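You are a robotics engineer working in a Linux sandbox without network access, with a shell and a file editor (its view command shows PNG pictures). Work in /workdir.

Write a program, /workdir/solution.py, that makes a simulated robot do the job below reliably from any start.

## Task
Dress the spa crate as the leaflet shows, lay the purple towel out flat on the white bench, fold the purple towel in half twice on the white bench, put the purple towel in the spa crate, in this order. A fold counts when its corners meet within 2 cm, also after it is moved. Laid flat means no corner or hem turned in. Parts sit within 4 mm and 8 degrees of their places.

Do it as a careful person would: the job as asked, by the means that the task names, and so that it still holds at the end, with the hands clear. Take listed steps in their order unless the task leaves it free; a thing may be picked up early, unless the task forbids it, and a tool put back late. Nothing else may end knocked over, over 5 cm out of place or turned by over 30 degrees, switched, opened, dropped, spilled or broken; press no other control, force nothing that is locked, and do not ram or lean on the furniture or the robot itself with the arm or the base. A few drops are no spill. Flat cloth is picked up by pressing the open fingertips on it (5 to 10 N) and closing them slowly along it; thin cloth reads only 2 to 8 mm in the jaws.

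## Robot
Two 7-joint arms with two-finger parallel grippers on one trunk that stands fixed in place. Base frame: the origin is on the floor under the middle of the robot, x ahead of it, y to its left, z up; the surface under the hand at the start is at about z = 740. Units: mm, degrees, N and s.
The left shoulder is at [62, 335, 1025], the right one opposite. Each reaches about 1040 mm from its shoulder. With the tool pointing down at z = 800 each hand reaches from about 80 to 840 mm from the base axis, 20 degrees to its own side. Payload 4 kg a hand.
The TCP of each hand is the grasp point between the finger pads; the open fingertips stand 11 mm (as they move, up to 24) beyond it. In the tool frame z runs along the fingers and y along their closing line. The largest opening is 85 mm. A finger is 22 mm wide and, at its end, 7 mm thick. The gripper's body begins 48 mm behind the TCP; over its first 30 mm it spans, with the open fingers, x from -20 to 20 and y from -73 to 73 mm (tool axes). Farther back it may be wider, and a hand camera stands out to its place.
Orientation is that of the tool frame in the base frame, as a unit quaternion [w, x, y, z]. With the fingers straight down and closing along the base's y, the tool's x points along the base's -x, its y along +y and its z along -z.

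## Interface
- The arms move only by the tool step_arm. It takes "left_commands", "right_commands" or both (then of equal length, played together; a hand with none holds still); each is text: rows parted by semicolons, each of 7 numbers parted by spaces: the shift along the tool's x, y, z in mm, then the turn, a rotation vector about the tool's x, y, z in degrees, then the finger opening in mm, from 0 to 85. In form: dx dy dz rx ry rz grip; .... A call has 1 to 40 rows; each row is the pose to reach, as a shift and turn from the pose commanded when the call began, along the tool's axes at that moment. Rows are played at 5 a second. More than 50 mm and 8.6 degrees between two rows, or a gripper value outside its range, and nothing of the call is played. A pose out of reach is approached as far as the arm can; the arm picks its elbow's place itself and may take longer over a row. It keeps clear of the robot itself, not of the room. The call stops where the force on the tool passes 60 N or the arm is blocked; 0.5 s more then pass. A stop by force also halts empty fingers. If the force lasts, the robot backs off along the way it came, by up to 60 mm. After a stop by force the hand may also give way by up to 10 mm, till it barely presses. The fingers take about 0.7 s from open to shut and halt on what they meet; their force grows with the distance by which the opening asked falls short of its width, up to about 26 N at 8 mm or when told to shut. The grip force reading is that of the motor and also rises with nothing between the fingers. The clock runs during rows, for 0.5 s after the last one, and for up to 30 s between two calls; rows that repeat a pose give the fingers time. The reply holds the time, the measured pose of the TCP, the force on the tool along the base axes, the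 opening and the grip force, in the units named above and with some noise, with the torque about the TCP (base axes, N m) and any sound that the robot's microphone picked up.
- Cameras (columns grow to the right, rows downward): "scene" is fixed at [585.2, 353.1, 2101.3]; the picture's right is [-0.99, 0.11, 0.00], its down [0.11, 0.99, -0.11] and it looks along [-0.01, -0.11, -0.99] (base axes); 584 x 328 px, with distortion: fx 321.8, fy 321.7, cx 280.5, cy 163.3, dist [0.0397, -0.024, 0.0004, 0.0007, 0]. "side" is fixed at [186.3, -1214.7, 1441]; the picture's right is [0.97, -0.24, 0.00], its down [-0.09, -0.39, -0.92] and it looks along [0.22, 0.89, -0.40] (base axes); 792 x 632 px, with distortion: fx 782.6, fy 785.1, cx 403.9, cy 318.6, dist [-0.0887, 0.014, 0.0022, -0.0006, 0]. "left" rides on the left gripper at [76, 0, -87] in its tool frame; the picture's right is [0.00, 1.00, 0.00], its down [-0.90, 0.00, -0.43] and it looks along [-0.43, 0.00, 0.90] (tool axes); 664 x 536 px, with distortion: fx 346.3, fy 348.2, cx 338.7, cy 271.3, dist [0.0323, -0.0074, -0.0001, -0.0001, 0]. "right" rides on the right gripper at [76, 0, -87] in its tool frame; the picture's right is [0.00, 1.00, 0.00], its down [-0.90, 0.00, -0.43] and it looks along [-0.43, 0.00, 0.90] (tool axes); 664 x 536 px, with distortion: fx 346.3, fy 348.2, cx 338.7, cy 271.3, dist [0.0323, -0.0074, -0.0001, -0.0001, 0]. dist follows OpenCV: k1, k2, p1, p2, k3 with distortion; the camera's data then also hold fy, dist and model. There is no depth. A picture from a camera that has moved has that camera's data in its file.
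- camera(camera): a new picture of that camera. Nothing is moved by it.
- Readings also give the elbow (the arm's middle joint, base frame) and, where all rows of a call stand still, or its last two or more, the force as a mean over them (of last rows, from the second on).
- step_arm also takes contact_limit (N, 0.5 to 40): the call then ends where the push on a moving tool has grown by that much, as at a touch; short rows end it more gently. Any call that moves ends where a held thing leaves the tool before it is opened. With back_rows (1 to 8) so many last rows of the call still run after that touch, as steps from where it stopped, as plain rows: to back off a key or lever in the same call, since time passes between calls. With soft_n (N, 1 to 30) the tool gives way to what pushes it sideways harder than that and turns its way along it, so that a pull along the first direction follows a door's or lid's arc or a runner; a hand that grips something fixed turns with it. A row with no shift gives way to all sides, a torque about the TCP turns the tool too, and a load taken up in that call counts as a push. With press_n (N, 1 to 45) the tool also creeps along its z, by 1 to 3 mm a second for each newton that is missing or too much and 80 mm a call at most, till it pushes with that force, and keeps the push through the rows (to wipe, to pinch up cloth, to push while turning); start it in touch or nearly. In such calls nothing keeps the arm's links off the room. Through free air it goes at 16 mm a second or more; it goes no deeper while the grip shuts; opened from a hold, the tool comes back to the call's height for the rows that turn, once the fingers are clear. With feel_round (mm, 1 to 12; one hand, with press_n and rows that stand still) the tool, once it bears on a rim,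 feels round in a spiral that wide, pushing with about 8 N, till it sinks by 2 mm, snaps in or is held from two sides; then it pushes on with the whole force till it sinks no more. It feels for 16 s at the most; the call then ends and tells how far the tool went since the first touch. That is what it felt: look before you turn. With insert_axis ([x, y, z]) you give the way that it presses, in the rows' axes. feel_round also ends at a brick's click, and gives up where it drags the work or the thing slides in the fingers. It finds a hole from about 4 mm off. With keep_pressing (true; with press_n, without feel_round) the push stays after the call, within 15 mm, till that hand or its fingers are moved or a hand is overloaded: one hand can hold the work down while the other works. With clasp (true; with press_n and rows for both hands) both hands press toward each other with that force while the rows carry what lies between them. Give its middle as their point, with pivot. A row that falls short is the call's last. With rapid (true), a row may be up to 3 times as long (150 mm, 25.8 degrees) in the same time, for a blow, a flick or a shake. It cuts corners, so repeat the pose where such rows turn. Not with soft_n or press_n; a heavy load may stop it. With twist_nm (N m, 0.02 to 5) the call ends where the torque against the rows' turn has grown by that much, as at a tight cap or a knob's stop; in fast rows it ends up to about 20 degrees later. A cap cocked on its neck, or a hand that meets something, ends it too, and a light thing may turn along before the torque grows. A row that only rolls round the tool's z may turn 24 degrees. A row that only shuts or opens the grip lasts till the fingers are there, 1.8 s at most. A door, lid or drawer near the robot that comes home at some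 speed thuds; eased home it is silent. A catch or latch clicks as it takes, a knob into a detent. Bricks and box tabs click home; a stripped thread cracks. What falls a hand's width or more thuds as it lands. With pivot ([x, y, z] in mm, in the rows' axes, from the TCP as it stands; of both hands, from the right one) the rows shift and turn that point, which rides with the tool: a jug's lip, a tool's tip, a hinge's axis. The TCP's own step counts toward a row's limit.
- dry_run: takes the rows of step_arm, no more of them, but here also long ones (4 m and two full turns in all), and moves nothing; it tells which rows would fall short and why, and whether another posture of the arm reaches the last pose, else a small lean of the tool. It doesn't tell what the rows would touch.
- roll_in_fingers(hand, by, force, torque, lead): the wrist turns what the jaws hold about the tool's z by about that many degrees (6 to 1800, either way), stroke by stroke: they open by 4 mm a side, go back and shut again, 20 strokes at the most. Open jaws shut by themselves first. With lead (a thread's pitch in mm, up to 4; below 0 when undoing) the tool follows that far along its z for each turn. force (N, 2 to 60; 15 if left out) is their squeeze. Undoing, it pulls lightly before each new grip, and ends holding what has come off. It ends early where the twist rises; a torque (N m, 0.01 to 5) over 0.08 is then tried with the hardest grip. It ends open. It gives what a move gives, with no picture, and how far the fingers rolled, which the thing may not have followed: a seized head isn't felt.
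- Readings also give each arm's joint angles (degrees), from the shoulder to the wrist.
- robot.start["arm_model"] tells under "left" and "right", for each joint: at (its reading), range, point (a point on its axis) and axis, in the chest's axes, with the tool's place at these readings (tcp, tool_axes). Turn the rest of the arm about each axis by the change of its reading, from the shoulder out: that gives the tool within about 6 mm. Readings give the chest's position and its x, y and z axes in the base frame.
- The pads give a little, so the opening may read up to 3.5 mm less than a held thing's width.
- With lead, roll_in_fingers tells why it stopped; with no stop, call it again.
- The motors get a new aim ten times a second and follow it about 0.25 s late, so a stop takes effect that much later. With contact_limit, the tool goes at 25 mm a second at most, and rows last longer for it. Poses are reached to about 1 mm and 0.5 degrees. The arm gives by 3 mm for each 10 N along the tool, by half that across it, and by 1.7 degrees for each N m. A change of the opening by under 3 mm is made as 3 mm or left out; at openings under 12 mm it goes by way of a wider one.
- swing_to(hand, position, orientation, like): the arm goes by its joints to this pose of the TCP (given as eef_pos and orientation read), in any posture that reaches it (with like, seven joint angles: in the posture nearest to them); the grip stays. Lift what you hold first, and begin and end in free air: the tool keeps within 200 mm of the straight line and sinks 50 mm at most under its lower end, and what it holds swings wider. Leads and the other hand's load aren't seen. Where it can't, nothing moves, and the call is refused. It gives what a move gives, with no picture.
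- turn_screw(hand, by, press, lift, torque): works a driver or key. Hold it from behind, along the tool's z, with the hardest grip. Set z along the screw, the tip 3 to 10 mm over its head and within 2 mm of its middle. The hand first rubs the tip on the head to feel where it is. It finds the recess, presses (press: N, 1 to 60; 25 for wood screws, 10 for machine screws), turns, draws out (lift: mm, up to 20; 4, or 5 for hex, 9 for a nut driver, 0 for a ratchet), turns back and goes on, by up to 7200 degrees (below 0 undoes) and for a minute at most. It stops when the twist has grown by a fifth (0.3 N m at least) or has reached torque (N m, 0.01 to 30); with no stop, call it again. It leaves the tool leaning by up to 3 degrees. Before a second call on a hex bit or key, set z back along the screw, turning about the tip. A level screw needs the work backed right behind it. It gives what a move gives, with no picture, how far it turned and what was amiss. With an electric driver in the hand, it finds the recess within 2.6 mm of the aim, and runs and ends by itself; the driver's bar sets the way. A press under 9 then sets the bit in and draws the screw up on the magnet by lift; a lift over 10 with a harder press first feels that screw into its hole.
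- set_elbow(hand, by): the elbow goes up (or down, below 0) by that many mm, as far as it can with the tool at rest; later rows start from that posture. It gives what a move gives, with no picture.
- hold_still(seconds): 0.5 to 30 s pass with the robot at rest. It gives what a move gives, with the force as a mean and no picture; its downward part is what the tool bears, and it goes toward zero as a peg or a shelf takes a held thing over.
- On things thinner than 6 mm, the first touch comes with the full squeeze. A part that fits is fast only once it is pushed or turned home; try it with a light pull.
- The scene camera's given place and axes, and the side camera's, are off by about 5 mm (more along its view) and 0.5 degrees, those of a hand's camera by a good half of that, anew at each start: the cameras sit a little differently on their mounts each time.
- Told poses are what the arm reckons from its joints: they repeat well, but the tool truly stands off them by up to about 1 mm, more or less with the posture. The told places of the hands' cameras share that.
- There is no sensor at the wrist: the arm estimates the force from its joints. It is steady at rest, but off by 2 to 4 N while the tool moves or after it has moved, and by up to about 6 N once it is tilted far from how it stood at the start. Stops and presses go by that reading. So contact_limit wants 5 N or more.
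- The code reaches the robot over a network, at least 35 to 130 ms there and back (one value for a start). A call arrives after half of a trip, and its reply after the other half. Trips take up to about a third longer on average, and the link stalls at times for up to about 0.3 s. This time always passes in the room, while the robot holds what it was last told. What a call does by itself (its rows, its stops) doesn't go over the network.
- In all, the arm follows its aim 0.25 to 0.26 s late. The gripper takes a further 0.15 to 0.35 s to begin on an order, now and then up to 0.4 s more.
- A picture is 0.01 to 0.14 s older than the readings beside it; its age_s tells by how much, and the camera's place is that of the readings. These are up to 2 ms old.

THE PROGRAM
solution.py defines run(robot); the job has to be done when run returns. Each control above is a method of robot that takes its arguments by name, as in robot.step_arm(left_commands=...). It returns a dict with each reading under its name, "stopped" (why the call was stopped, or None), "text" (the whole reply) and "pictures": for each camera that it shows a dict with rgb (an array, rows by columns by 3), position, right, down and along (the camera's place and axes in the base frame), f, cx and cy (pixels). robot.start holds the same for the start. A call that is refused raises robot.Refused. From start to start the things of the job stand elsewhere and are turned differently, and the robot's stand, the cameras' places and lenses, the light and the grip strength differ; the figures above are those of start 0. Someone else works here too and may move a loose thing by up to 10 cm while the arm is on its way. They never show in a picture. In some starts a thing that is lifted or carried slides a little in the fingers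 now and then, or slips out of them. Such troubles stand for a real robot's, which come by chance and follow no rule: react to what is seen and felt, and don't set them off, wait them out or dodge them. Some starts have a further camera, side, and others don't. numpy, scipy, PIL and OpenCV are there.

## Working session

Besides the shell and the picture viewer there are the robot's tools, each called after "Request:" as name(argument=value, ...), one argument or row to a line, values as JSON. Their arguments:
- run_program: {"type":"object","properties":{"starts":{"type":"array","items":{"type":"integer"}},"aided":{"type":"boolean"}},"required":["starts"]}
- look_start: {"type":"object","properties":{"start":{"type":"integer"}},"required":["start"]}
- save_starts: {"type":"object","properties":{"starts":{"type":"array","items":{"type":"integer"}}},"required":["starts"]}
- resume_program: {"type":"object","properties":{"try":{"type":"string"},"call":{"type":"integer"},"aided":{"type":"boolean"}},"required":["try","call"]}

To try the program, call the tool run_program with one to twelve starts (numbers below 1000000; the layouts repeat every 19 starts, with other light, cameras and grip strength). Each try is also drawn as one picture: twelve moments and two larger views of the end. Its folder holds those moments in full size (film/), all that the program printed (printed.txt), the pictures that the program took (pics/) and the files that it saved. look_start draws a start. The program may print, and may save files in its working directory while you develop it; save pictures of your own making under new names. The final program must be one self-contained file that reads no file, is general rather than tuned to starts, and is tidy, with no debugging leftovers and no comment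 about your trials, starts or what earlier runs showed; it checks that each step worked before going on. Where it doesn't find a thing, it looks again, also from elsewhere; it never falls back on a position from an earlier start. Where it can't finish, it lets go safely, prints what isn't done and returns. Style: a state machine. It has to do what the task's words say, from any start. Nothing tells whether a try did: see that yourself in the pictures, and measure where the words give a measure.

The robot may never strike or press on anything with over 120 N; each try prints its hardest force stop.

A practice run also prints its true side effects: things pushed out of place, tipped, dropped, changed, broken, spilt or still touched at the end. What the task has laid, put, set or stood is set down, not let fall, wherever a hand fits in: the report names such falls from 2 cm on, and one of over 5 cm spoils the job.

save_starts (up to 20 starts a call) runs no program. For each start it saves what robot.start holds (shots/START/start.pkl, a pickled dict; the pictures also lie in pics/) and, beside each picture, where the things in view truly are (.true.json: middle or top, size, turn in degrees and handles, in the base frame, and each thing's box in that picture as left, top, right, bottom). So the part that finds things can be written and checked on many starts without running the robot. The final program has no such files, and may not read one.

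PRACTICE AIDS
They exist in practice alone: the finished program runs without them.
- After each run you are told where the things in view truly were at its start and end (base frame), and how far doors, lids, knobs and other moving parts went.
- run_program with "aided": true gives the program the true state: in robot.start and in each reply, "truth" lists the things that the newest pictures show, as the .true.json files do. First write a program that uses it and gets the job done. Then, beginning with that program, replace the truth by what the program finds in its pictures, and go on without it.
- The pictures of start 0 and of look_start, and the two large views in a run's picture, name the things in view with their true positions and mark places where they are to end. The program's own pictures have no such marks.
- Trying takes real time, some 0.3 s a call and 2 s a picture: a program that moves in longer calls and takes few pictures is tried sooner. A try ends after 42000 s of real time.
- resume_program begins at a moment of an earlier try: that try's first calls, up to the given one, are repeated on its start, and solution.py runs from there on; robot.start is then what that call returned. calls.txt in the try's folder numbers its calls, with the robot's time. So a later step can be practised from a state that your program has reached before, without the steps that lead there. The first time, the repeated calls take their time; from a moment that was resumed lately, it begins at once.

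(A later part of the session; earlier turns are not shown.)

```bash
cd /workdir; mkdir -p tools work; cat > tools/ov.py <<'E'
import pickle, json, cv2, numpy as np
for s in range(19):
    d=pickle.load(open(f'shots/{s}/start.pkl','rb'))
    t=json.load(open(f'shots/{s}/pics/000_scene.true.json'))
    print('---',s, list(d['pictures']), d['left_eef_pos'], d['right_eef_pos'], d['chest position'], 'cam', d['pictures']['scene']['position'], d['pictures']['scene']['rgb'].shape, d['pictures']['scene']['f'], d['pictures']['left']['rgb'].shape, d['pictures']['left']['f'])
    for th in t['things']:
        print('   ', {k:v for k,v in th.items() if k not in('box','foot_top_z','corners')})
E
python3 tools/ov.py
```

```text
--- 0 ['scene', 'right', 'left', 'side'] [512.6, 360.7, 995.0] [376.0, -7.6, 1085.7] [-0.0, -0.0, 1024.9] cam [ 585.2  353.1 2101.3] (328, 584, 3) 321.8 (536, 664, 3) 346.3
    {'name': 'spa crate', 'centre': [465.0, 143.0, 758.0], 'size': [270.0, 262.0, 36.0], 'yaw': 110.0, 'tilt': 0}
    {'name': 'citrus lotion bottle', 'centre': [389.0, -158.0, 795.0], 'size': [40.0, 40.0, 110.0], 'yaw': -134.0, 'tilt': 0}
    {'name': 'bath salts jar', 'centre': [537.0, -316.0, 774.0], 'size': [46.0, 46.0, 68.0], 'yaw': -156.0, 'tilt': 0}
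    {'name': 'guest soap', 'centre': [604.0, -182.0, 782.0], 'size': [50.0, 26.0, 68.0], 'yaw': -92.0, 'tilt': 0}
    {'name': 'red votive candle', 'centre': [814.0, -5.0, 765.0], 'size': [40.0, 40.0, 50.0], 'yaw': 92.0, 'tilt': 0}
    {'name': 'yellow clip bow', 'centre': [713.0, -162.0, 761.0], 'size': [79.0, 35.0, 70.0], 'yaw': 162.0, 'tilt': 80}
    {'name': 'purple towel', 'centre': [573.0, 425.0, 761.0], 'top_z': 805.0, 'own_corners': [[469.0, 380.0, 745.0], [573.0, 347.0, 745.0], [685.0, 324.0, 746.0], [488.0, 408.0, 794.0]], 'lies_open': 0.28}
    {'name': 'white bench', 'top': [588.0, 190.0, 740.0], 'size': [1180.0, 780.0], 'yaw': -90.0}
    {'name': 'spa crate', 'top': [455.0, 171.0, 745.0], 'size': [194.0, 248.0], 'yaw': 110.0}
    {'name': 'spa crate leaflet', 'centre': [875.0, 261.0, 873.0], 'size': [420.0, 193.0, 265.0], 'yaw': -84.0, 'tilt': 0}
--- 1 ['scene', 'right', 'left', 'side'] [503.9, 373.2, 1000.3] [474.8, -559.8, 1005.8] [-0.1, -0.1, 1024.9] cam [ 720.   284.3 2138.9] (328, 584, 3) 446.1 (536, 664, 3) 346.3
    {'name': 'spa crate', 'centre': [498.0, 94.0, 758.0], 'size': [270.0, 262.0, 36.0], 'yaw': 95.0, 'tilt': 0}
    {'name': 'citrus lotion bottle', 'centre': [818.0, -87.0, 795.0], 'size': [40.0, 40.0, 110.0], 'yaw': 10.0, 'tilt': 0}
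    {'name': 'bath salts jar', 'centre': [661.0, -314.0, 774.0], 'size': [46.0, 46.0, 68.0], 'yaw': -65.0, 'tilt': 0}
    {'name': 'guest soap', 'centre': [423.0, -134.0, 779.0], 'size': [50.0, 26.0, 68.0], 'yaw': 36.0, 'tilt': 13}
    {'name': 'red votive candle', 'centre': [723.0, -12.0, 765.0], 'size': [40.0, 40.0, 50.0], 'yaw': 146.0, 'tilt': 0}
    {'name': 'yellow clip bow', 'centre': [450.0, -218.0, 761.0], 'size': [79.0, 35.0, 70.0], 'yaw': -7.0, 'tilt': 80}
    {'name': 'purple towel', 'centre': [600.0, 444.0, 760.0], 'top_z': 796.0, 'own_corners': [[485.0, 409.0, 745.0], [581.0, 363.0, 746.0], [748.0, 367.0, 748.0], [516.0, 456.0, 783.0]], 'lies_open': 0.28}
    {'name': 'white bench', 'top': [588.0, 190.0, 740.0], 'size': [1180.0, 780.0], 'yaw': -90.0}
    {'name': 'spa crate', 'top': [496.0, 124.0, 745.0], 'size': [194.0, 248.0], 'yaw': 95.0}
    {'name': 'tulle frill', 'centre': [339.0, -638.0, 971.0], 'top_z': 1009.0}
    {'name': 'tulle frill', 'centre': [337.0, -670.0, 975.0], 'top_z': 999.0}
    {'name': 'lilac gift bag back handle', 'centre': [545.0, -727.0, 1002.0], 'size': [70.0, 39.0, 140.0], 'yaw': -91.0, 'tilt': 2}
    {'name': 'lilac gift bag front handle', 'centre': [510.0, -736.0, 997.0], 'size': [75.0, 43.0, 129.0], 'yaw': -89.0, 'tilt': 3}
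    {'name': 'fern gift bag back handle', 'centre': [317.0, -650.0, 1009.0], 'size': [75.0, 44.0, 156.0], 'yaw': -90.0, 'tilt': 4}
    {'name': 'peony gift bag back handle', 'centre': [472.0, -755.0, 1022.0], 'size': [70.0, 36.0, 181.0], 'yaw': -92.0, 'tilt': 2}
    {'name': 'bottle cap', 'centre': [442.0, -730.0, 914.0], 'size': [36.0, 36.0, 33.0], 'yaw': -80.0, 'tilt': 0}
--- 2 ['scene', 'right', 'left', 'side'] [466.4, 386.6, 1019.1] [375.4, -16.6, 989.8] [-0.1, -0.1, 1024.7] cam [ 729.7  215.4 2090.8] (328, 584, 3) 446.1 (536, 664, 3) 346.3
    {'name': 'spa crate', 'centre': [526.0, 110.0, 758.0], 'size': [270.0, 262.0, 36.0], 'yaw': -108.0, 'tilt': 0}
    {'name': 'citrus lotion bottle', 'centre': [685.0, -315.0, 795.0], 'size': [40.0, 40.0, 110.0], 'yaw': 58.0, 'tilt': 0}
    {'name': 'bath salts jar', 'centre': [511.0, -144.0, 782.0], 'size': [46.0, 46.0, 68.0], 'yaw': -65.0, 'tilt': 0}
    {'name': 'guest soap', 'centre': [517.0, -242.0, 782.0], 'size': [50.0, 26.0, 68.0], 'yaw': -43.0, 'tilt': 0}
    {'name': 'red votive candle', 'centre': [696.0, -249.0, 765.0], 'size': [40.0, 40.0, 50.0], 'yaw': -167.0, 'tilt': 0}
    {'name': 'yellow clip bow', 'centre': [385.0, -219.0, 757.0], 'size': [79.0, 35.0, 70.0], 'yaw': 78.0, 'tilt': 71}
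    {'name': 'purple towel', 'centre': [615.0, 377.0, 761.0], 'top_z': 806.0, 'own_corners': [[516.0, 322.0, 746.0], [622.0, 302.0, 744.0], [748.0, 299.0, 747.0], [550.0, 383.0, 792.0]], 'lies_open': 0.28}
    {'name': 'white bench', 'top': [588.0, 190.0, 740.0], 'size': [1180.0, 780.0], 'yaw': -90.0}
    {'name': 'spa crate', 'top': [517.0, 81.0, 745.0], 'size': [194.0, 248.0], 'yaw': -108.0}
    {'name': 'spa goods board', 'centre': [522.0, -184.0, 753.0], 'size': [140.0, 230.0, 26.0], 'yaw': -89.0, 'tilt': 0}
    {'name': 'spa crate leaflet', 'centre': [852.0, 277.0, 873.0], 'size': [420.0, 193.0, 265.0], 'yaw': -89.0, 'tilt': 0}
--- 3 ['scene', 'right', 'left', 'side'] [450.1, 305.1, 1042.3] [535.6, -91.3, 995.7] [0.2, 0.0, 1024.8] cam [ 838.1  561.7 2007.9] (328, 584, 3) 446.1 (536, 664, 3) 346.3
    {'name': 'spa crate', 'centre': [651.0, 79.0, 758.0], 'size': [270.0, 262.0, 36.0], 'yaw': 90.0, 'tilt': 0}
    {'name': 'citrus lotion bottle', 'centre': [755.0, -160.0, 795.0], 'size': [40.0, 40.0, 110.0], 'yaw': 143.0, 'tilt': 0}
    {'name': 'bath salts jar', 'centre': [494.0, -299.0, 763.0], 'size': [46.0, 46.0, 68.0], 'yaw': 7.0, 'tilt': 90}
    {'name': 'guest soap', 'centre': [390.0, 45.0, 774.0], 'size': [50.0, 26.0, 68.0], 'yaw': -88.0, 'tilt': 0}
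    {'name': 'red votive candle', 'centre': [713.0, -283.0, 765.0], 'size': [40.0, 40.0, 50.0], 'yaw': 96.0, 'tilt': 0}
    {'name': 'yellow clip bow', 'centre': [446.0, -121.0, 761.0], 'size': [79.0, 35.0, 70.0], 'yaw': -153.0, 'tilt': 80}
    {'name': 'purple towel', 'centre': [633.0, 405.0, 759.0], 'top_z': 800.0, 'own_corners': [[519.0, 386.0, 745.0], [604.0, 336.0, 744.0], [734.0, 266.0, 743.0], [549.0, 428.0, 800.0]], 'lies_open': 0.29}
    {'name': 'white bench', 'top': [588.0, 190.0, 740.0], 'size': [1180.0, 780.0], 'yaw': -90.0}
    {'name': 'spa crate', 'top': [651.0, 109.0, 745.0], 'size': [194.0, 248.0], 'yaw': 90.0}
    {'name': 'spa goods board', 'centre': [492.0, -172.0, 753.0], 'size': [140.0, 230.0, 26.0], 'yaw': -80.0, 'tilt': 0}
--- 4 ['scene', 'right', 'left', 'side'] [463.6, 284.6, 1066.2] [471.8, -563.5, 1062.5] [0.1, 0.2, 1025.0] cam [ 598.5  454.7 2095.5] (328, 584, 3) 345.4 (536, 664, 3) 346.3
    {'name': 'spa crate', 'centre': [501.0, 67.0, 758.0], 'size': [270.0, 262.0, 36.0], 'yaw': -89.0, 'tilt': 0}
    {'name': 'citrus lotion bottle', 'centre': [596.0, -131.0, 803.0], 'size': [40.0, 40.0, 110.0], 'yaw': 123.0, 'tilt': 0}
    {'name': 'bath salts jar', 'centre': [412.0, -246.0, 774.0], 'size': [46.0, 46.0, 68.0], 'yaw': 99.0, 'tilt': 0}
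    {'name': 'guest soap', 'centre': [803.0, -233.0, 774.0], 'size': [50.0, 26.0, 68.0], 'yaw': -106.0, 'tilt': 0}
    {'name': 'red votive candle', 'centre': [790.0, -160.0, 760.0], 'size': [40.0, 40.0, 50.0], 'yaw': 89.0, 'tilt': 90}
    {'name': 'yellow clip bow', 'centre': [766.0, -312.0, 753.0], 'size': [79.0, 35.0, 70.0], 'yaw': 151.0, 'tilt': 80}
    {'name': 'purple towel', 'centre': [608.0, 366.0, 762.0], 'top_z': 816.0, 'own_corners': [[510.0, 312.0, 746.0], [622.0, 290.0, 743.0], [737.0, 286.0, 746.0], [544.0, 382.0, 783.0]], 'lies_open': 0.27}
    {'name': 'white bench', 'top': [588.0, 190.0, 740.0], 'size': [1180.0, 780.0], 'yaw': -90.0}
    {'name': 'spa crate', 'top': [501.0, 37.0, 745.0], 'size': [194.0, 248.0], 'yaw': -89.0}
    {'name': 'tulle frill', 'centre': [339.0, -638.0, 971.0], 'top_z': 1009.0}
    {'name': 'lilac gift bag back handle', 'centre': [545.0, -727.0, 1002.0], 'size': [70.0, 39.0, 140.0], 'yaw': -91.0, 'tilt': 2}
    {'name': 'fern gift bag back handle', 'centre': [317.0, -650.0, 1009.0], 'size': [75.0, 44.0, 156.0], 'yaw': -90.0, 'tilt': 4}
    {'name': 'tulle frill', 'centre': [337.0, -670.0, 975.0], 'top_z': 999.0}
    {'name': 'lilac gift bag front handle', 'centre': [510.0, -736.0, 997.0], 'size': [75.0, 43.0, 129.0], 'yaw': -89.0, 'tilt': 3}
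    {'name': 'peony gift bag back handle', 'centre': [472.0, -755.0, 1022.0], 'size': [70.0, 36.0, 181.0], 'yaw': -92.0, 'tilt': 2}
    {'name': 'lilac gift bow', 'centre': [492.0, -754.0, 1000.0], 'size': [102.0, 69.0, 109.0], 'yaw': -89.0, 'tilt': 3}
--- 5 ['scene', 'right', 'left', 'side'] [533.5, 329.2, 1009.3] [527.9, -131.3, 986.0] [0.0, -0.0, 1024.8] cam [ 643.3 -264.4 2009.5] (328, 584, 3) 267.7 (536, 664, 3) 346.3
    {'name': 'spa crate', 'centre': [538.0, 99.0, 758.0], 'size': [270.0, 262.0, 36.0], 'yaw': -170.0, 'tilt': 0}
    {'name': 'citrus lotion bottle', 'centre': [817.0, -119.0, 795.0], 'size': [40.0, 40.0, 110.0], 'yaw': -86.0, 'tilt': 0}
    {'name': 'bath salts jar', 'centre': [507.0, -303.0, 774.0], 'size': [46.0, 46.0, 68.0], 'yaw': -117.0, 'tilt': 0}
    {'name': 'guest soap', 'centre': [748.0, -211.0, 753.0], 'size': [50.0, 26.0, 68.0], 'yaw': 119.0, 'tilt': 90}
    {'name': 'red votive candle', 'centre': [599.0, -242.0, 773.0], 'size': [40.0, 40.0, 50.0], 'yaw': 50.0, 'tilt': 0}
    {'name': 'yellow clip bow', 'centre': [410.0, -170.0, 753.0], 'size': [79.0, 35.0, 70.0], 'yaw': -28.0, 'tilt': 80}
    {'name': 'purple towel', 'centre': [524.0, 422.0, 761.0], 'top_z': 809.0, 'own_corners': [[434.0, 364.0, 745.0], [543.0, 347.0, 746.0], [653.0, 344.0, 746.0], [454.0, 388.0, 809.0]], 'lies_open': 0.27}
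    {'name': 'white bench', 'top': [588.0, 190.0, 740.0], 'size': [1180.0, 780.0], 'yaw': -90.0}
    {'name': 'spa crate', 'top': [508.0, 94.0, 745.0], 'size': [194.0, 248.0], 'yaw': -170.0}
    {'name': 'spa goods board', 'centre': [574.0, -174.0, 753.0], 'size': [140.0, 230.0, 26.0], 'yaw': -90.0, 'tilt': 0}
    {'name': 'spa crate leaflet', 'centre': [842.0, 230.0, 873.0], 'size': [420.0, 193.0, 265.0], 'yaw': -88.0, 'tilt': 0}
--- 6 ['scene', 'right', 'left', 'side'] [490.3, 390.5, 1035.4] [465.8, -575.2, 1048.1] [0.0, -0.0, 1024.8] cam [ 598.  -329.9 2084.3] (328, 584, 3) 326.4 (536, 664, 3) 346.3
    {'name': 'spa crate', 'centre': [567.0, 72.0, 758.0], 'size': [270.0, 262.0, 36.0], 'yaw': 86.0, 'tilt': 0}
    {'name': 'citrus lotion bottle', 'centre': [577.0, -231.0, 803.0], 'size': [40.0, 40.0, 110.0], 'yaw': 145.0, 'tilt': 0}
    {'name': 'bath salts jar', 'centre': [707.0, -215.0, 782.0], 'size': [46.0, 46.0, 68.0], 'yaw': -74.0, 'tilt': 0}
    {'name': 'guest soap', 'centre': [717.0, -339.0, 774.0], 'size': [50.0, 26.0, 68.0], 'yaw': 52.0, 'tilt': 0}
    {'name': 'red votive candle', 'centre': [496.0, -279.0, 765.0], 'size': [40.0, 40.0, 50.0], 'yaw': -77.0, 'tilt': 0}
    {'name': 'yellow clip bow', 'centre': [828.0, -115.0, 753.0], 'size': [79.0, 35.0, 70.0], 'yaw': 54.0, 'tilt': 80}
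    {'name': 'purple towel', 'centre': [601.0, 453.0, 761.0], 'top_z': 808.0, 'own_corners': [[499.0, 402.0, 745.0], [607.0, 373.0, 747.0], [726.0, 360.0, 747.0], [523.0, 429.0, 789.0]], 'lies_open': 0.28}
    {'name': 'white bench', 'top': [588.0, 190.0, 740.0], 'size': [1180.0, 780.0], 'yaw': -90.0}
    {'name': 'spa crate', 'top': [570.0, 102.0, 745.0], 'size': [194.0, 248.0], 'yaw': 86.0}
    {'name': 'tulle frill', 'centre': [339.0, -638.0, 971.0], 'top_z': 1009.0}
    {'name': 'tulle frill', 'centre': [338.0, -669.0, 975.0], 'top_z': 999.0}
    {'name': 'fern gift bag back handle', 'centre': [317.0, -650.0, 1009.0], 'size': [75.0, 44.0, 156.0], 'yaw': -90.0, 'tilt': 4}
    {'name': 'lilac gift bag back handle', 'centre': [545.0, -727.0, 1002.0], 'size': [70.0, 39.0, 140.0], 'yaw': -91.0, 'tilt': 2}
    {'name': 'peony gift bag back handle', 'centre': [472.0, -755.0, 1022.0], 'size': [70.0, 36.0, 181.0], 'yaw': -92.0, 'tilt': 2}
    {'name': 'lilac gift bag front handle', 'centre': [510.0, -736.0, 997.0], 'size': [75.0, 43.0, 129.0], 'yaw': -89.0, 'tilt': 3}
    {'name': 'lilac gift bow', 'centre': [492.0, -754.0, 1000.0], 'size': [102.0, 69.0, 109.0], 'yaw': -89.0, 'tilt': 3}
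--- 7 ['scene', 'right', 'left', 'side'] [500.5, 420.7, 1014.0] [533.6, -100.2, 996.7] [-0.1, -0.1, 1024.8] cam [ 489.1  640.9 2019.3] (328, 584, 3) 288.1 (536, 664, 3) 346.3
    {'name': 'spa crate', 'centre': [532.0, 115.0, 758.0], 'size': [270.0, 262.0, 36.0], 'yaw': 174.0, 'tilt': 0}
    {'name': 'citrus lotion bottle', 'centre': [837.0, -261.0, 795.0], 'size': [40.0, 40.0, 110.0], 'yaw': 25.0, 'tilt': 0}
    {'name': 'bath salts jar', 'centre': [485.0, -171.0, 782.0], 'size': [46.0, 46.0, 68.0], 'yaw': 45.0, 'tilt': 0}
    {'name': 'guest soap', 'centre': [596.0, -172.0, 782.0], 'size': [50.0, 26.0, 68.0], 'yaw': 60.0, 'tilt': 0}
    {'name': 'red votive candle', 'centre': [521.0, -319.0, 760.0], 'size': [40.0, 40.0, 50.0], 'yaw': 6.0, 'tilt': 90}
    {'name': 'yellow clip bow', 'centre': [399.0, -246.0, 757.0], 'size': [79.0, 35.0, 70.0], 'yaw': -130.0, 'tilt': 91}
    {'name': 'purple towel', 'centre': [641.0, 438.0, 761.0], 'top_z': 800.0, 'own_corners': [[529.0, 401.0, 746.0], [618.0, 362.0, 745.0], [731.0, 318.0, 744.0], [563.0, 440.0, 800.0]], 'lies_open': 0.27}
    {'name': 'white bench', 'top': [588.0, 190.0, 740.0], 'size': [1180.0, 780.0], 'yaw': -90.0}
    {'name': 'spa crate', 'top': [501.0, 119.0, 745.0], 'size': [194.0, 248.0], 'yaw': 174.0}
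    {'name': 'spa goods board', 'centre': [541.0, -202.0, 753.0], 'size': [140.0, 230.0, 26.0], 'yaw': -84.0, 'tilt': 0}
    {'name': 'spa crate leaflet', 'centre': [872.0, 327.0, 873.0], 'size': [420.0, 193.0, 265.0], 'yaw': -95.0, 'tilt': 0}
--- 8 ['scene', 'right', 'left', 'side'] [506.7, 369.0, 989.1] [477.2, -557.0, 1058.6] [0.0, 0.1, 1024.9] cam [ 642.2  274.1 2138.4] (328, 584, 3) 439.3 (536, 664, 3) 346.3
    {'name': 'spa crate', 'centre': [499.0, 97.0, 758.0], 'size': [270.0, 262.0, 36.0], 'yaw': -168.0, 'tilt': 0}
    {'name': 'citrus lotion bottle', 'centre': [772.0, -220.0, 795.0], 'size': [40.0, 40.0, 110.0], 'yaw': -117.0, 'tilt': 0}
    {'name': 'bath salts jar', 'centre': [371.0, -160.0, 774.0], 'size': [46.0, 46.0, 68.0], 'yaw': -128.0, 'tilt': 0}
    {'name': 'guest soap', 'centre': [643.0, -95.0, 774.0], 'size': [50.0, 26.0, 68.0], 'yaw': -12.0, 'tilt': 0}
    {'name': 'red votive candle', 'centre': [587.0, -321.0, 760.0], 'size': [40.0, 40.0, 50.0], 'yaw': -7.0, 'tilt': 90}
    {'name': 'yellow clip bow', 'centre': [669.0, -173.0, 761.0], 'size': [79.0, 35.0, 70.0], 'yaw': 85.0, 'tilt': 80}
    {'name': 'purple towel', 'centre': [621.0, 445.0, 760.0], 'top_z': 803.0, 'own_corners': [[511.0, 452.0, 743.0], [581.0, 376.0, 747.0], [682.0, 303.0, 743.0], [550.0, 483.0, 803.0]], 'lies_open': 0.26}
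    {'name': 'white bench', 'top': [588.0, 190.0, 740.0], 'size': [1180.0, 780.0], 'yaw': -90.0}
    {'name': 'spa crate', 'top': [469.0, 91.0, 745.0], 'size': [194.0, 248.0], 'yaw': -168.0}
    {'name': 'tulle frill', 'centre': [339.0, -638.0, 971.0], 'top_z': 1009.0}
    {'name': 'lilac gift bag back handle', 'centre': [545.0, -727.0, 1002.0], 'size': [70.0, 39.0, 140.0], 'yaw': -91.0, 'tilt': 2}
< truncated lines 122-148 >
... 'tulle frill', 'centre': [339.0, -638.0, 971.0], 'top_z': 1009.0}
    {'name': 'tulle frill', 'centre': [338.0, -669.0, 975.0], 'top_z': 999.0}
    {'name': 'lilac gift bag front handle', 'centre': [510.0, -736.0, 997.0], 'size': [75.0, 43.0, 129.0], 'yaw': -89.0, 'tilt': 3}
    {'name': 'lilac gift bag back handle', 'centre': [545.0, -727.0, 1002.0], 'size': [70.0, 39.0, 140.0], 'yaw': -91.0, 'tilt': 2}
    {'name': 'fern gift bag back handle', 'centre': [317.0, -650.0, 1009.0], 'size': [75.0, 44.0, 156.0], 'yaw': -90.0, 'tilt': 4}
    {'name': 'peony gift bag back handle', 'centre': [472.0, -755.0, 1022.0], 'size': [70.0, 36.0, 181.0], 'yaw': -92.0, 'tilt': 2}
    {'name': 'lilac gift bow', 'centre': [492.0, -754.0, 1000.0], 'size': [102.0, 69.0, 109.0], 'yaw': -89.0, 'tilt': 3}
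--- 11 ['scene', 'right', 'left', 'side'] [484.2, 421.7, 1003.9] [535.9, -90.3, 1007.2] [-0.2, -0.0, 1024.8] cam [ 757.1  -36.3 2074.9] (328, 584, 3) 335.2 (536, 664, 3) 346.3
    {'name': 'spa crate', 'centre': [596.0, 105.0, 758.0], 'size': [270.0, 262.0, 36.0], 'yaw': -180.0, 'tilt': 0}
    {'name': 'citrus lotion bottle', 'centre': [809.0, -254.0, 795.0], 'size': [40.0, 40.0, 110.0], 'yaw': -109.0, 'tilt': 0}
    {'name': 'bath salts jar', 'centre': [656.0, -223.0, 782.0], 'size': [46.0, 46.0, 68.0], 'yaw': -93.0, 'tilt': 0}
    {'name': 'guest soap', 'centre': [506.0, -350.0, 774.0], 'size': [50.0, 26.0, 68.0], 'yaw': 148.0, 'tilt': 0}
    {'name': 'red votive candle', 'centre': [557.0, -243.0, 773.0], 'size': [40.0, 40.0, 50.0], 'yaw': -154.0, 'tilt': 0}
    {'name': 'yellow clip bow', 'centre': [588.0, -139.0, 761.0], 'size': [79.0, 35.0, 70.0], 'yaw': -178.0, 'tilt': 80}
    {'name': 'purple towel', 'centre': [640.0, 449.0, 762.0], 'top_z': 798.0, 'own_corners': [[521.0, 425.0, 746.0], [608.0, 371.0, 747.0], [755.0, 327.0, 747.0], [558.0, 469.0, 798.0]], 'lies_open': 0.26}
    {'name': 'white bench', 'top': [588.0, 190.0, 740.0], 'size': [1180.0, 780.0], 'yaw': -90.0}
    {'name': 'spa crate', 'top': [566.0, 105.0, 745.0], 'size': [194.0, 248.0], 'yaw': -180.0}
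    {'name': 'spa goods board', 'centre': [578.0, -179.0, 753.0], 'size': [140.0, 230.0, 26.0], 'yaw': -93.0, 'tilt': 0}
    {'name': 'spa crate leaflet', 'centre': [876.0, 78.0, 873.0], 'size': [420.0, 193.0, 265.0], 'yaw': -97.0, 'tilt': 0}
--- 12 ['scene', 'right', 'left', 'side'] [449.5, 305.8, 1072.3] [477.6, -557.5, 1042.4] [0.2, -0.2, 1024.7] cam [ 699.2  107.  2140.6] (328, 584, 3) 334.6 (536, 664, 3) 346.3
    {'name': 'spa crate', 'centre': [474.0, 116.0, 758.0], 'size': [270.0, 262.0, 36.0], 'yaw': 59.0, 'tilt': 0}
    {'name': 'citrus lotion bottle', 'centre': [769.0, -174.0, 795.0], 'size': [40.0, 40.0, 110.0], 'yaw': 90.0, 'tilt': 0}
    {'name': 'bath salts jar', 'centre': [677.0, -153.0, 763.0], 'size': [46.0, 46.0, 68.0], 'yaw': 117.0, 'tilt': 90}
    {'name': 'guest soap', 'centre': [593.0, -124.0, 782.0], 'size': [50.0, 26.0, 68.0], 'yaw': 52.0, 'tilt': 0}
    {'name': 'red votive candle', 'centre': [479.0, -295.0, 769.0], 'size': [40.0, 40.0, 50.0], 'yaw': -53.0, 'tilt': 17}
    {'name': 'yellow clip bow', 'centre': [382.0, -235.0, 758.0], 'size': [79.0, 35.0, 70.0], 'yaw': 96.0, 'tilt': 69}
    {'name': 'purple towel', 'centre': [629.0, 426.0, 762.0], 'top_z': 815.0, 'own_corners': [[527.0, 391.0, 743.0], [626.0, 349.0, 743.0], [750.0, 329.0, 748.0], [553.0, 424.0, 796.0]], 'lies_open': 0.27}
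    {'name': 'white bench', 'top': [588.0, 190.0, 740.0], 'size': [1180.0, 780.0], 'yaw': -90.0}
    {'name': 'spa crate', 'top': [490.0, 142.0, 745.0], 'size': [194.0, 248.0], 'yaw': 59.0}
    {'name': 'tulle frill', 'centre': [339.0, -638.0, 971.0], 'top_z': 1009.0}
    {'name': 'lilac gift bag back handle', 'centre': [545.0, -727.0, 1002.0], 'size': [70.0, 39.0, 140.0], 'yaw': -91.0, 'tilt': 2}
    {'name': 'tulle frill', 'centre': [337.0, -670.0, 975.0], 'top_z': 999.0}
    {'name': 'lilac gift bag front handle', 'centre': [510.0, -736.0, 997.0], 'size': [75.0, 43.0, 129.0], 'yaw': -89.0, 'tilt': 3}
    {'name': 'fern gift bag back handle', 'centre': [317.0, -650.0, 1009.0], 'size': [75.0, 44.0, 156.0], 'yaw': -90.0, 'tilt': 4}
    {'name': 'peony gift bag back handle', 'centre': [472.0, -755.0, 1022.0], 'size': [70.0, 36.0, 181.0], 'yaw': -92.0, 'tilt': 2}
    {'name': 'lilac gift bow', 'centre': [492.0, -754.0, 1000.0], 'size': [102.0, 69.0, 109.0], 'yaw': -89.0, 'tilt': 3}
--- 13 ['scene', 'right', 'left', 'side'] [466.2, 279.2, 1057.4] [465.2, -575.6, 1068.3] [0.1, -0.1, 1024.9] cam [ 798.7   32.4 2129.9] (328, 584, 3) 351.6 (536, 664, 3) 346.3
    {'name': 'spa crate', 'centre': [438.0, 106.0, 758.0], 'size': [270.0, 262.0, 36.0], 'yaw': 150.0, 'tilt': 0}
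    {'name': 'citrus lotion bottle', 'centre': [676.0, -143.0, 803.0], 'size': [40.0, 40.0, 110.0], 'yaw': -93.0, 'tilt': 0}
    {'name': 'bath salts jar', 'centre': [780.0, -297.0, 774.0], 'size': [46.0, 46.0, 68.0], 'yaw': -167.0, 'tilt': 0}
    {'name': 'guest soap', 'centre': [429.0, -221.0, 774.0], 'size': [50.0, 26.0, 68.0], 'yaw': -79.0, 'tilt': 0}
    {'name': 'red votive candle', 'centre': [583.0, -347.0, 765.0], 'size': [40.0, 40.0, 50.0], 'yaw': -174.0, 'tilt': 0}
    {'name': 'yellow clip bow', 'centre': [789.0, -156.0, 753.0], 'size': [79.0, 35.0, 70.0], 'yaw': -46.0, 'tilt': 80}
    {'name': 'purple towel', 'centre': [623.0, 454.0, 762.0], 'top_z': 803.0, 'own_corners': [[538.0, 374.0, 746.0], [651.0, 383.0, 744.0], [772.0, 407.0, 747.0], [551.0, 434.0, 776.0]], 'lies_open': 0.28}
    {'name': 'white bench', 'top': [588.0, 190.0, 740.0], 'size': [1180.0, 780.0], 'yaw': -90.0}
    {'name': 'spa crate', 'top': [412.0, 122.0, 745.0], 'size': [194.0, 248.0], 'yaw': 150.0}
    {'name': 'tulle frill', 'centre': [339.0, -638.0, 971.0], 'top_z': 1009.0}
    {'name': 'fern gift bag back handle', 'centre': [317.0, -650.0, 1009.0], 'size': [75.0, 44.0, 156.0], 'yaw': -90.0, 'tilt': 4}
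    {'name': 'peony gift bag back handle', 'centre': [472.0, -755.0, 1022.0], 'size': [70.0, 36.0, 181.0], 'yaw': -92.0, 'tilt': 2}
    {'name': 'tulle frill', 'centre': [337.0, -670.0, 975.0], 'top_z': 999.0}
    {'name': 'lilac gift bag back handle', 'centre': [545.0, -727.0, 1002.0], 'size': [70.0, 39.0, 140.0], 'yaw': -91.0, 'tilt': 2}
    {'name': 'lilac gift bag front handle', 'centre': [510.0, -736.0, 997.0], 'size': [75.0, 43.0, 129.0], 'yaw': -89.0, 'tilt': 3}
    {'name': 'lilac gift bow', 'centre': [492.0, -754.0, 1000.0], 'size': [102.0, 69.0, 109.0], 'yaw': -89.0, 'tilt': 3}
--- 14 ['scene', 'right', 'left', 'side'] [482.8, 381.8, 1057.1] [535.0, -95.3, 1019.5] [0.1, -0.0, 1024.7] cam [ 507.5  339.6 2100. ] (328, 584, 3) 289.9 (536, 664, 3) 346.3
    {'name': 'spa crate', 'centre': [576.0, 109.0, 758.0], 'size': [270.0, 262.0, 36.0], 'yaw': -113.0, 'tilt': 0}
    {'name': 'citrus lotion bottle', 'centre': [344.0, -47.0, 795.0], 'size': [40.0, 40.0, 110.0], 'yaw': 90.0, 'tilt': 0}
    {'name': 'bath salts jar', 'centre': [626.0, -197.0, 782.0], 'size': [46.0, 46.0, 68.0], 'yaw': -70.0, 'tilt': 0}
    {'name': 'guest soap', 'centre': [528.0, -132.0, 782.0], 'size': [50.0, 26.0, 68.0], 'yaw': 77.0, 'tilt': 0}
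    {'name': 'red votive candle', 'centre': [829.0, -180.0, 765.0], 'size': [40.0, 40.0, 50.0], 'yaw': -45.0, 'tilt': 0}
    {'name': 'yellow clip bow', 'centre': [418.0, -224.0, 753.0], 'size': [79.0, 35.0, 70.0], 'yaw': 14.0, 'tilt': 80}
    {'name': 'purple towel', 'centre': [558.0, 421.0, 761.0], 'top_z': 799.0, 'own_corners': [[448.0, 383.0, 745.0], [545.0, 341.0, 745.0], [692.0, 325.0, 743.0], [469.0, 436.0, 799.0]], 'lies_open': 0.27}
    {'name': 'white bench', 'top': [588.0, 190.0, 740.0], 'size': [1180.0, 780.0], 'yaw': -90.0}
    {'name': 'spa crate', 'top': [564.0, 81.0, 745.0], 'size': [194.0, 248.0], 'yaw': -113.0}
    {'name': 'spa goods board', 'centre': [583.0, -180.0, 753.0], 'size': [140.0, 230.0, 26.0], 'yaw': -90.0, 'tilt': 0}
--- 15 ['scene', 'right', 'left', 'side'] [452.8, 385.3, 1089.9] [478.7, -555.0, 1072.3] [-0.2, 0.1, 1024.9] cam [ 225.8   73.5 2095.6] (328, 584, 3) 446.1 (536, 664, 3) 346.3
    {'name': 'spa crate', 'centre': [540.0, 124.0, 758.0], 'size': [270.0, 262.0, 36.0], 'yaw': 170.0, 'tilt': 0}
    {'name': 'citrus lotion bottle', 'centre': [709.0, -228.0, 803.0], 'size': [40.0, 40.0, 110.0], 'yaw': 46.0, 'tilt': 0}
    {'name': 'bath salts jar', 'centre': [508.0, -293.0, 774.0], 'size': [46.0, 46.0, 68.0], 'yaw': -170.0, 'tilt': 0}
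    {'name': 'guest soap', 'centre': [589.0, -115.0, 782.0], 'size': [50.0, 26.0, 68.0], 'yaw': -39.0, 'tilt': 0}
    {'name': 'red votive candle', 'centre': [671.0, -59.0, 760.0], 'size': [40.0, 40.0, 50.0], 'yaw': -178.0, 'tilt': 90}
    {'name': 'yellow clip bow', 'centre': [497.0, -109.0, 761.0], 'size': [79.0, 35.0, 70.0], 'yaw': 1.0, 'tilt': 80}
    {'name': 'purple towel', 'centre': [601.0, 403.0, 761.0], 'top_z': 801.0, 'own_corners': [[495.0, 362.0, 745.0], [597.0, 324.0, 745.0], [706.0, 294.0, 748.0], [519.0, 389.0, 801.0]], 'lies_open': 0.28}
    {'name': 'white bench', 'top': [588.0, 190.0, 740.0], 'size': [1180.0, 780.0], 'yaw': -90.0}
    {'name': 'spa crate', 'top': [510.0, 130.0, 745.0], 'size': [194.0, 248.0], 'yaw': 170.0}
    {'name': 'tulle frill', 'centre': [339.0, -638.0, 971.0], 'top_z': 1009.0}
    {'name': 'lilac gift bag back handle', 'centre': [545.0, -727.0, 1002.0], 'size': [70.0, 39.0, 140.0], 'yaw': -91.0, 'tilt': 2}
    {'name': 'lilac gift bag front handle', 'centre': [510.0, -736.0, 997.0], 'size': [75.0, 43.0, 129.0], 'yaw': -89.0, 'tilt': 3}
    {'name': 'fern gift bag back handle', 'centre': [317.0, -650.0, 1009.0], 'size': [75.0, 44.0, 156.0], 'yaw': -90.0, 'tilt': 4}
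    {'name': 'peony gift bag back handle', 'centre': [472.0, -755.0, 1022.0], 'size': [70.0, 36.0, 181.0], 'yaw': -92.0, 'tilt': 2}
    {'name': 'tulle frill', 'centre': [337.0, -670.0, 975.0], 'top_z': 999.0}
    {'name': 'lilac gift bow', 'centre': [492.0, -754.0, 1000.0], 'size': [102.0, 69.0, 109.0], 'yaw': -89.0, 'tilt': 3}
--- 16 ['scene', 'right', 'left', 'side'] [451.9, 302.3, 1083.0] [473.6, -561.1, 1079.3] [-0.0, 0.1, 1024.7] cam [ 138.7  -50.8 2064.1] (328, 584, 3) 446.1 (536, 664, 3) 346.3
    {'name': 'spa crate', 'centre': [514.0, 129.0, 758.0], 'size': [270.0, 262.0, 36.0], 'yaw': 161.0, 'tilt': 0}
    {'name': 'citrus lotion bottle', 'centre': [585.0, -118.0, 803.0], 'size': [40.0, 40.0, 110.0], 'yaw': -71.0, 'tilt': 0}
    {'name': 'bath salts jar', 'centre': [752.0, -187.0, 774.0], 'size': [46.0, 46.0, 68.0], 'yaw': 8.0, 'tilt': 0}
    {'name': 'guest soap', 'centre': [834.0, -187.0, 774.0], 'size': [50.0, 26.0, 68.0], 'yaw': -156.0, 'tilt': 0}
    {'name': 'red votive candle', 'centre': [554.0, -280.0, 765.0], 'size': [40.0, 40.0, 50.0], 'yaw': -4.0, 'tilt': 0}
    {'name': 'yellow clip bow', 'centre': [409.0, -201.0, 760.0], 'size': [79.0, 35.0, 70.0], 'yaw': -81.0, 'tilt': 98}
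    {'name': 'purple towel', 'centre': [552.0, 429.0, 760.0], 'top_z': 803.0, 'own_corners': [[442.0, 392.0, 745.0], [537.0, 350.0, 744.0], [675.0, 315.0, 749.0], [462.0, 440.0, 803.0]], 'lies_open': 0.3}
    {'name': 'white bench', 'top': [588.0, 190.0, 740.0], 'size': [1180.0, 780.0], 'yaw': -90.0}
    {'name': 'spa crate', 'top': [485.0, 139.0, 745.0], 'size': [194.0, 248.0], 'yaw': 161.0}
    {'name': 'tulle frill', 'centre': [339.0, -638.0, 971.0], 'top_z': 1009.0}
    {'name': 'lilac gift bag back handle', 'centre': [545.0, -727.0, 1002.0], 'size': [70.0, 39.0, 140.0], 'yaw': -91.0, 'tilt': 2}
    {'name': 'fern gift bag back handle', 'centre': [317.0, -650.0, 1009.0], 'size': [75.0, 44.0, 156.0], 'yaw': -90.0, 'tilt': 4}
    {'name': 'peony gift bag back handle', 'centre': [472.0, -755.0, 1022.0], 'size': [70.0, 36.0, 181.0], 'yaw': -92.0, 'tilt': 2}
    {'name': 'lilac gift bag front handle', 'centre': [510.0, -736.0, 997.0], 'size': [75.0, 43.0, 129.0], 'yaw': -89.0, 'tilt': 3}
    {'name': 'tulle frill', 'centre': [337.0, -670.0, 975.0], 'top_z': 999.0}
    {'name': 'lilac gift bow', 'centre': [492.0, -754.0, 1000.0], 'size': [102.0, 69.0, 109.0], 'yaw': -89.0, 'tilt': 3}
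--- 17 ['scene', 'right', 'left', 'side'] [459.0, 377.9, 1050.2] [456.4, -56.0, 1011.5] [0.0, 0.0, 1024.8] cam [ 370.9  441.8 2056.2] (328, 584, 3) 251.3 (536, 664, 3) 346.3
    {'name': 'spa crate', 'centre': [592.0, 72.0, 758.0], 'size': [270.0, 262.0, 36.0], 'yaw': 89.0, 'tilt': 0}
    {'name': 'citrus lotion bottle', 'centre': [807.0, -184.0, 795.0], 'size': [40.0, 40.0, 110.0], 'yaw': 47.0, 'tilt': 0}
    {'name': 'bath salts jar', 'centre': [726.0, -138.0, 774.0], 'size': [46.0, 46.0, 68.0], 'yaw': -45.0, 'tilt': 0}
    {'name': 'guest soap', 'centre': [579.0, -128.0, 782.0], 'size': [50.0, 26.0, 68.0], 'yaw': 123.0, 'tilt': 0}
    {'name': 'red votive candle', 'centre': [706.0, -337.0, 765.0], 'size': [40.0, 40.0, 50.0], 'yaw': 149.0, 'tilt': 0}
    {'name': 'yellow clip bow', 'centre': [377.0, -81.0, 758.0], 'size': [79.0, 35.0, 70.0], 'yaw': 6.0, 'tilt': 78}
    {'name': 'purple towel', 'centre': [591.0, 449.0, 761.0], 'top_z': 808.0, 'own_corners': [[490.0, 392.0, 745.0], [599.0, 368.0, 745.0], [707.0, 364.0, 747.0], [517.0, 434.0, 781.0]], 'lies_open': 0.28}
    {'name': 'white bench', 'top': [588.0, 190.0, 740.0], 'size': [1180.0, 780.0], 'yaw': -90.0}
    {'name': 'spa crate', 'top': [593.0, 102.0, 745.0], 'size': [194.0, 248.0], 'yaw': 89.0}
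    {'name': 'spa goods board', 'centre': [498.0, -165.0, 753.0], 'size': [140.0, 230.0, 26.0], 'yaw': -98.0, 'tilt': 0}
--- 18 ['scene', 'right', 'left', 'side'] [521.5, 409.9, 1001.9] [529.7, -119.9, 1016.9] [0.1, -0.1, 1024.8] cam [ 584.7  396.6 2078.8] (328, 584, 3) 324.4 (536, 664, 3) 346.3
    {'name': 'spa crate', 'centre': [646.0, 136.0, 758.0], 'size': [270.0, 262.0, 36.0], 'yaw': 0.0, 'tilt': 0}
    {'name': 'citrus lotion bottle', 'centre': [642.0, -56.0, 760.0], 'size': [40.0, 40.0, 110.0], 'yaw': 116.0, 'tilt': 90}
    {'name': 'bath salts jar', 'centre': [809.0, -111.0, 774.0], 'size': [46.0, 46.0, 68.0], 'yaw': 173.0, 'tilt': 0}
    {'name': 'guest soap', 'centre': [548.0, -180.0, 782.0], 'size': [50.0, 26.0, 68.0], 'yaw': 20.0, 'tilt': 0}
    {'name': 'red votive candle', 'centre': [705.0, -73.0, 765.0], 'size': [40.0, 40.0, 50.0], 'yaw': -69.0, 'tilt': 0}
    {'name': 'yellow clip bow', 'centre': [350.0, -134.0, 758.0], 'size': [79.0, 35.0, 70.0], 'yaw': -124.0, 'tilt': 89}
    {'name': 'purple towel', 'centre': [592.0, 451.0, 761.0], 'top_z': 819.0, 'own_corners': [[486.0, 412.0, 745.0], [587.0, 375.0, 744.0], [684.0, 346.0, 746.0], [519.0, 468.0, 790.0]], 'lies_open': 0.26}
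    {'name': 'white bench', 'top': [588.0, 190.0, 740.0], 'size': [1180.0, 780.0], 'yaw': -90.0}
    {'name': 'spa crate', 'top': [676.0, 136.0, 745.0], 'size': [194.0, 248.0], 'yaw': 0.0}
    {'name': 'spa goods board', 'centre': [477.0, -121.0, 753.0], 'size': [140.0, 230.0, 26.0], 'yaw': -83.0, 'tilt': 0}
```

```bash
cd /workdir; cat > tools/mont.py <<'E'
import pickle, json, cv2, numpy as np
def mont(ims, cols, scale=1.0):
    ims=[cv2.resize(i,None,fx=scale,fy=scale,interpolation=cv2.INTER_AREA if scale<1 else cv2.INTER_CUBIC) for i in ims]
    h=max(i.shape[0] for i in ims); w=max(i.shape[1] for i in ims)
    rows=(len(ims)+cols-1)//cols
    out=np.zeros((rows*h,cols*w,3),np.uint8)
    for k,i in enumerate(ims):
        out[(k//cols)*h:(k//cols)*h+i.shape[0],(k%cols)*w:(k%cols)*w+i.shape[1]]=i
    return out
if __name__=='__main__':
    for cam,cols,sc in (('scene',3,1.0),('side',3,0.8),('left',3,0.9),('right',3,0.9)):
        ims=[]
        for s in range(19):
            d=pickle.load(open(f'shots/{s}/start.pkl','rb'))
            if cam not in d['pictures']: print(s,'no',cam); continue
            im=d['pictures'][cam]['rgb'][:,:,::-1].copy()
            cv2.putText(im,str(s),(5,25),0,0.9,(0,255,255),2)
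            ims.append(im)
        n=12 if cam=='scene' else 6
        for k in range(0,len(ims),n):
            cv2.imwrite(f'work/m_{cam}_{k//n}.png',mont(ims[k:k+n],cols,sc))
E
python3 tools/mont.py; ls work
```

```text
m_left_0.png
m_left_1.png
m_left_2.png
m_left_3.png
m_right_0.png
m_right_1.png
m_right_2.png
m_right_3.png
m_scene_0.png
m_scene_1.png
m_side_0.png
m_side_1.png
m_side_2.png
m_side_3.png
```

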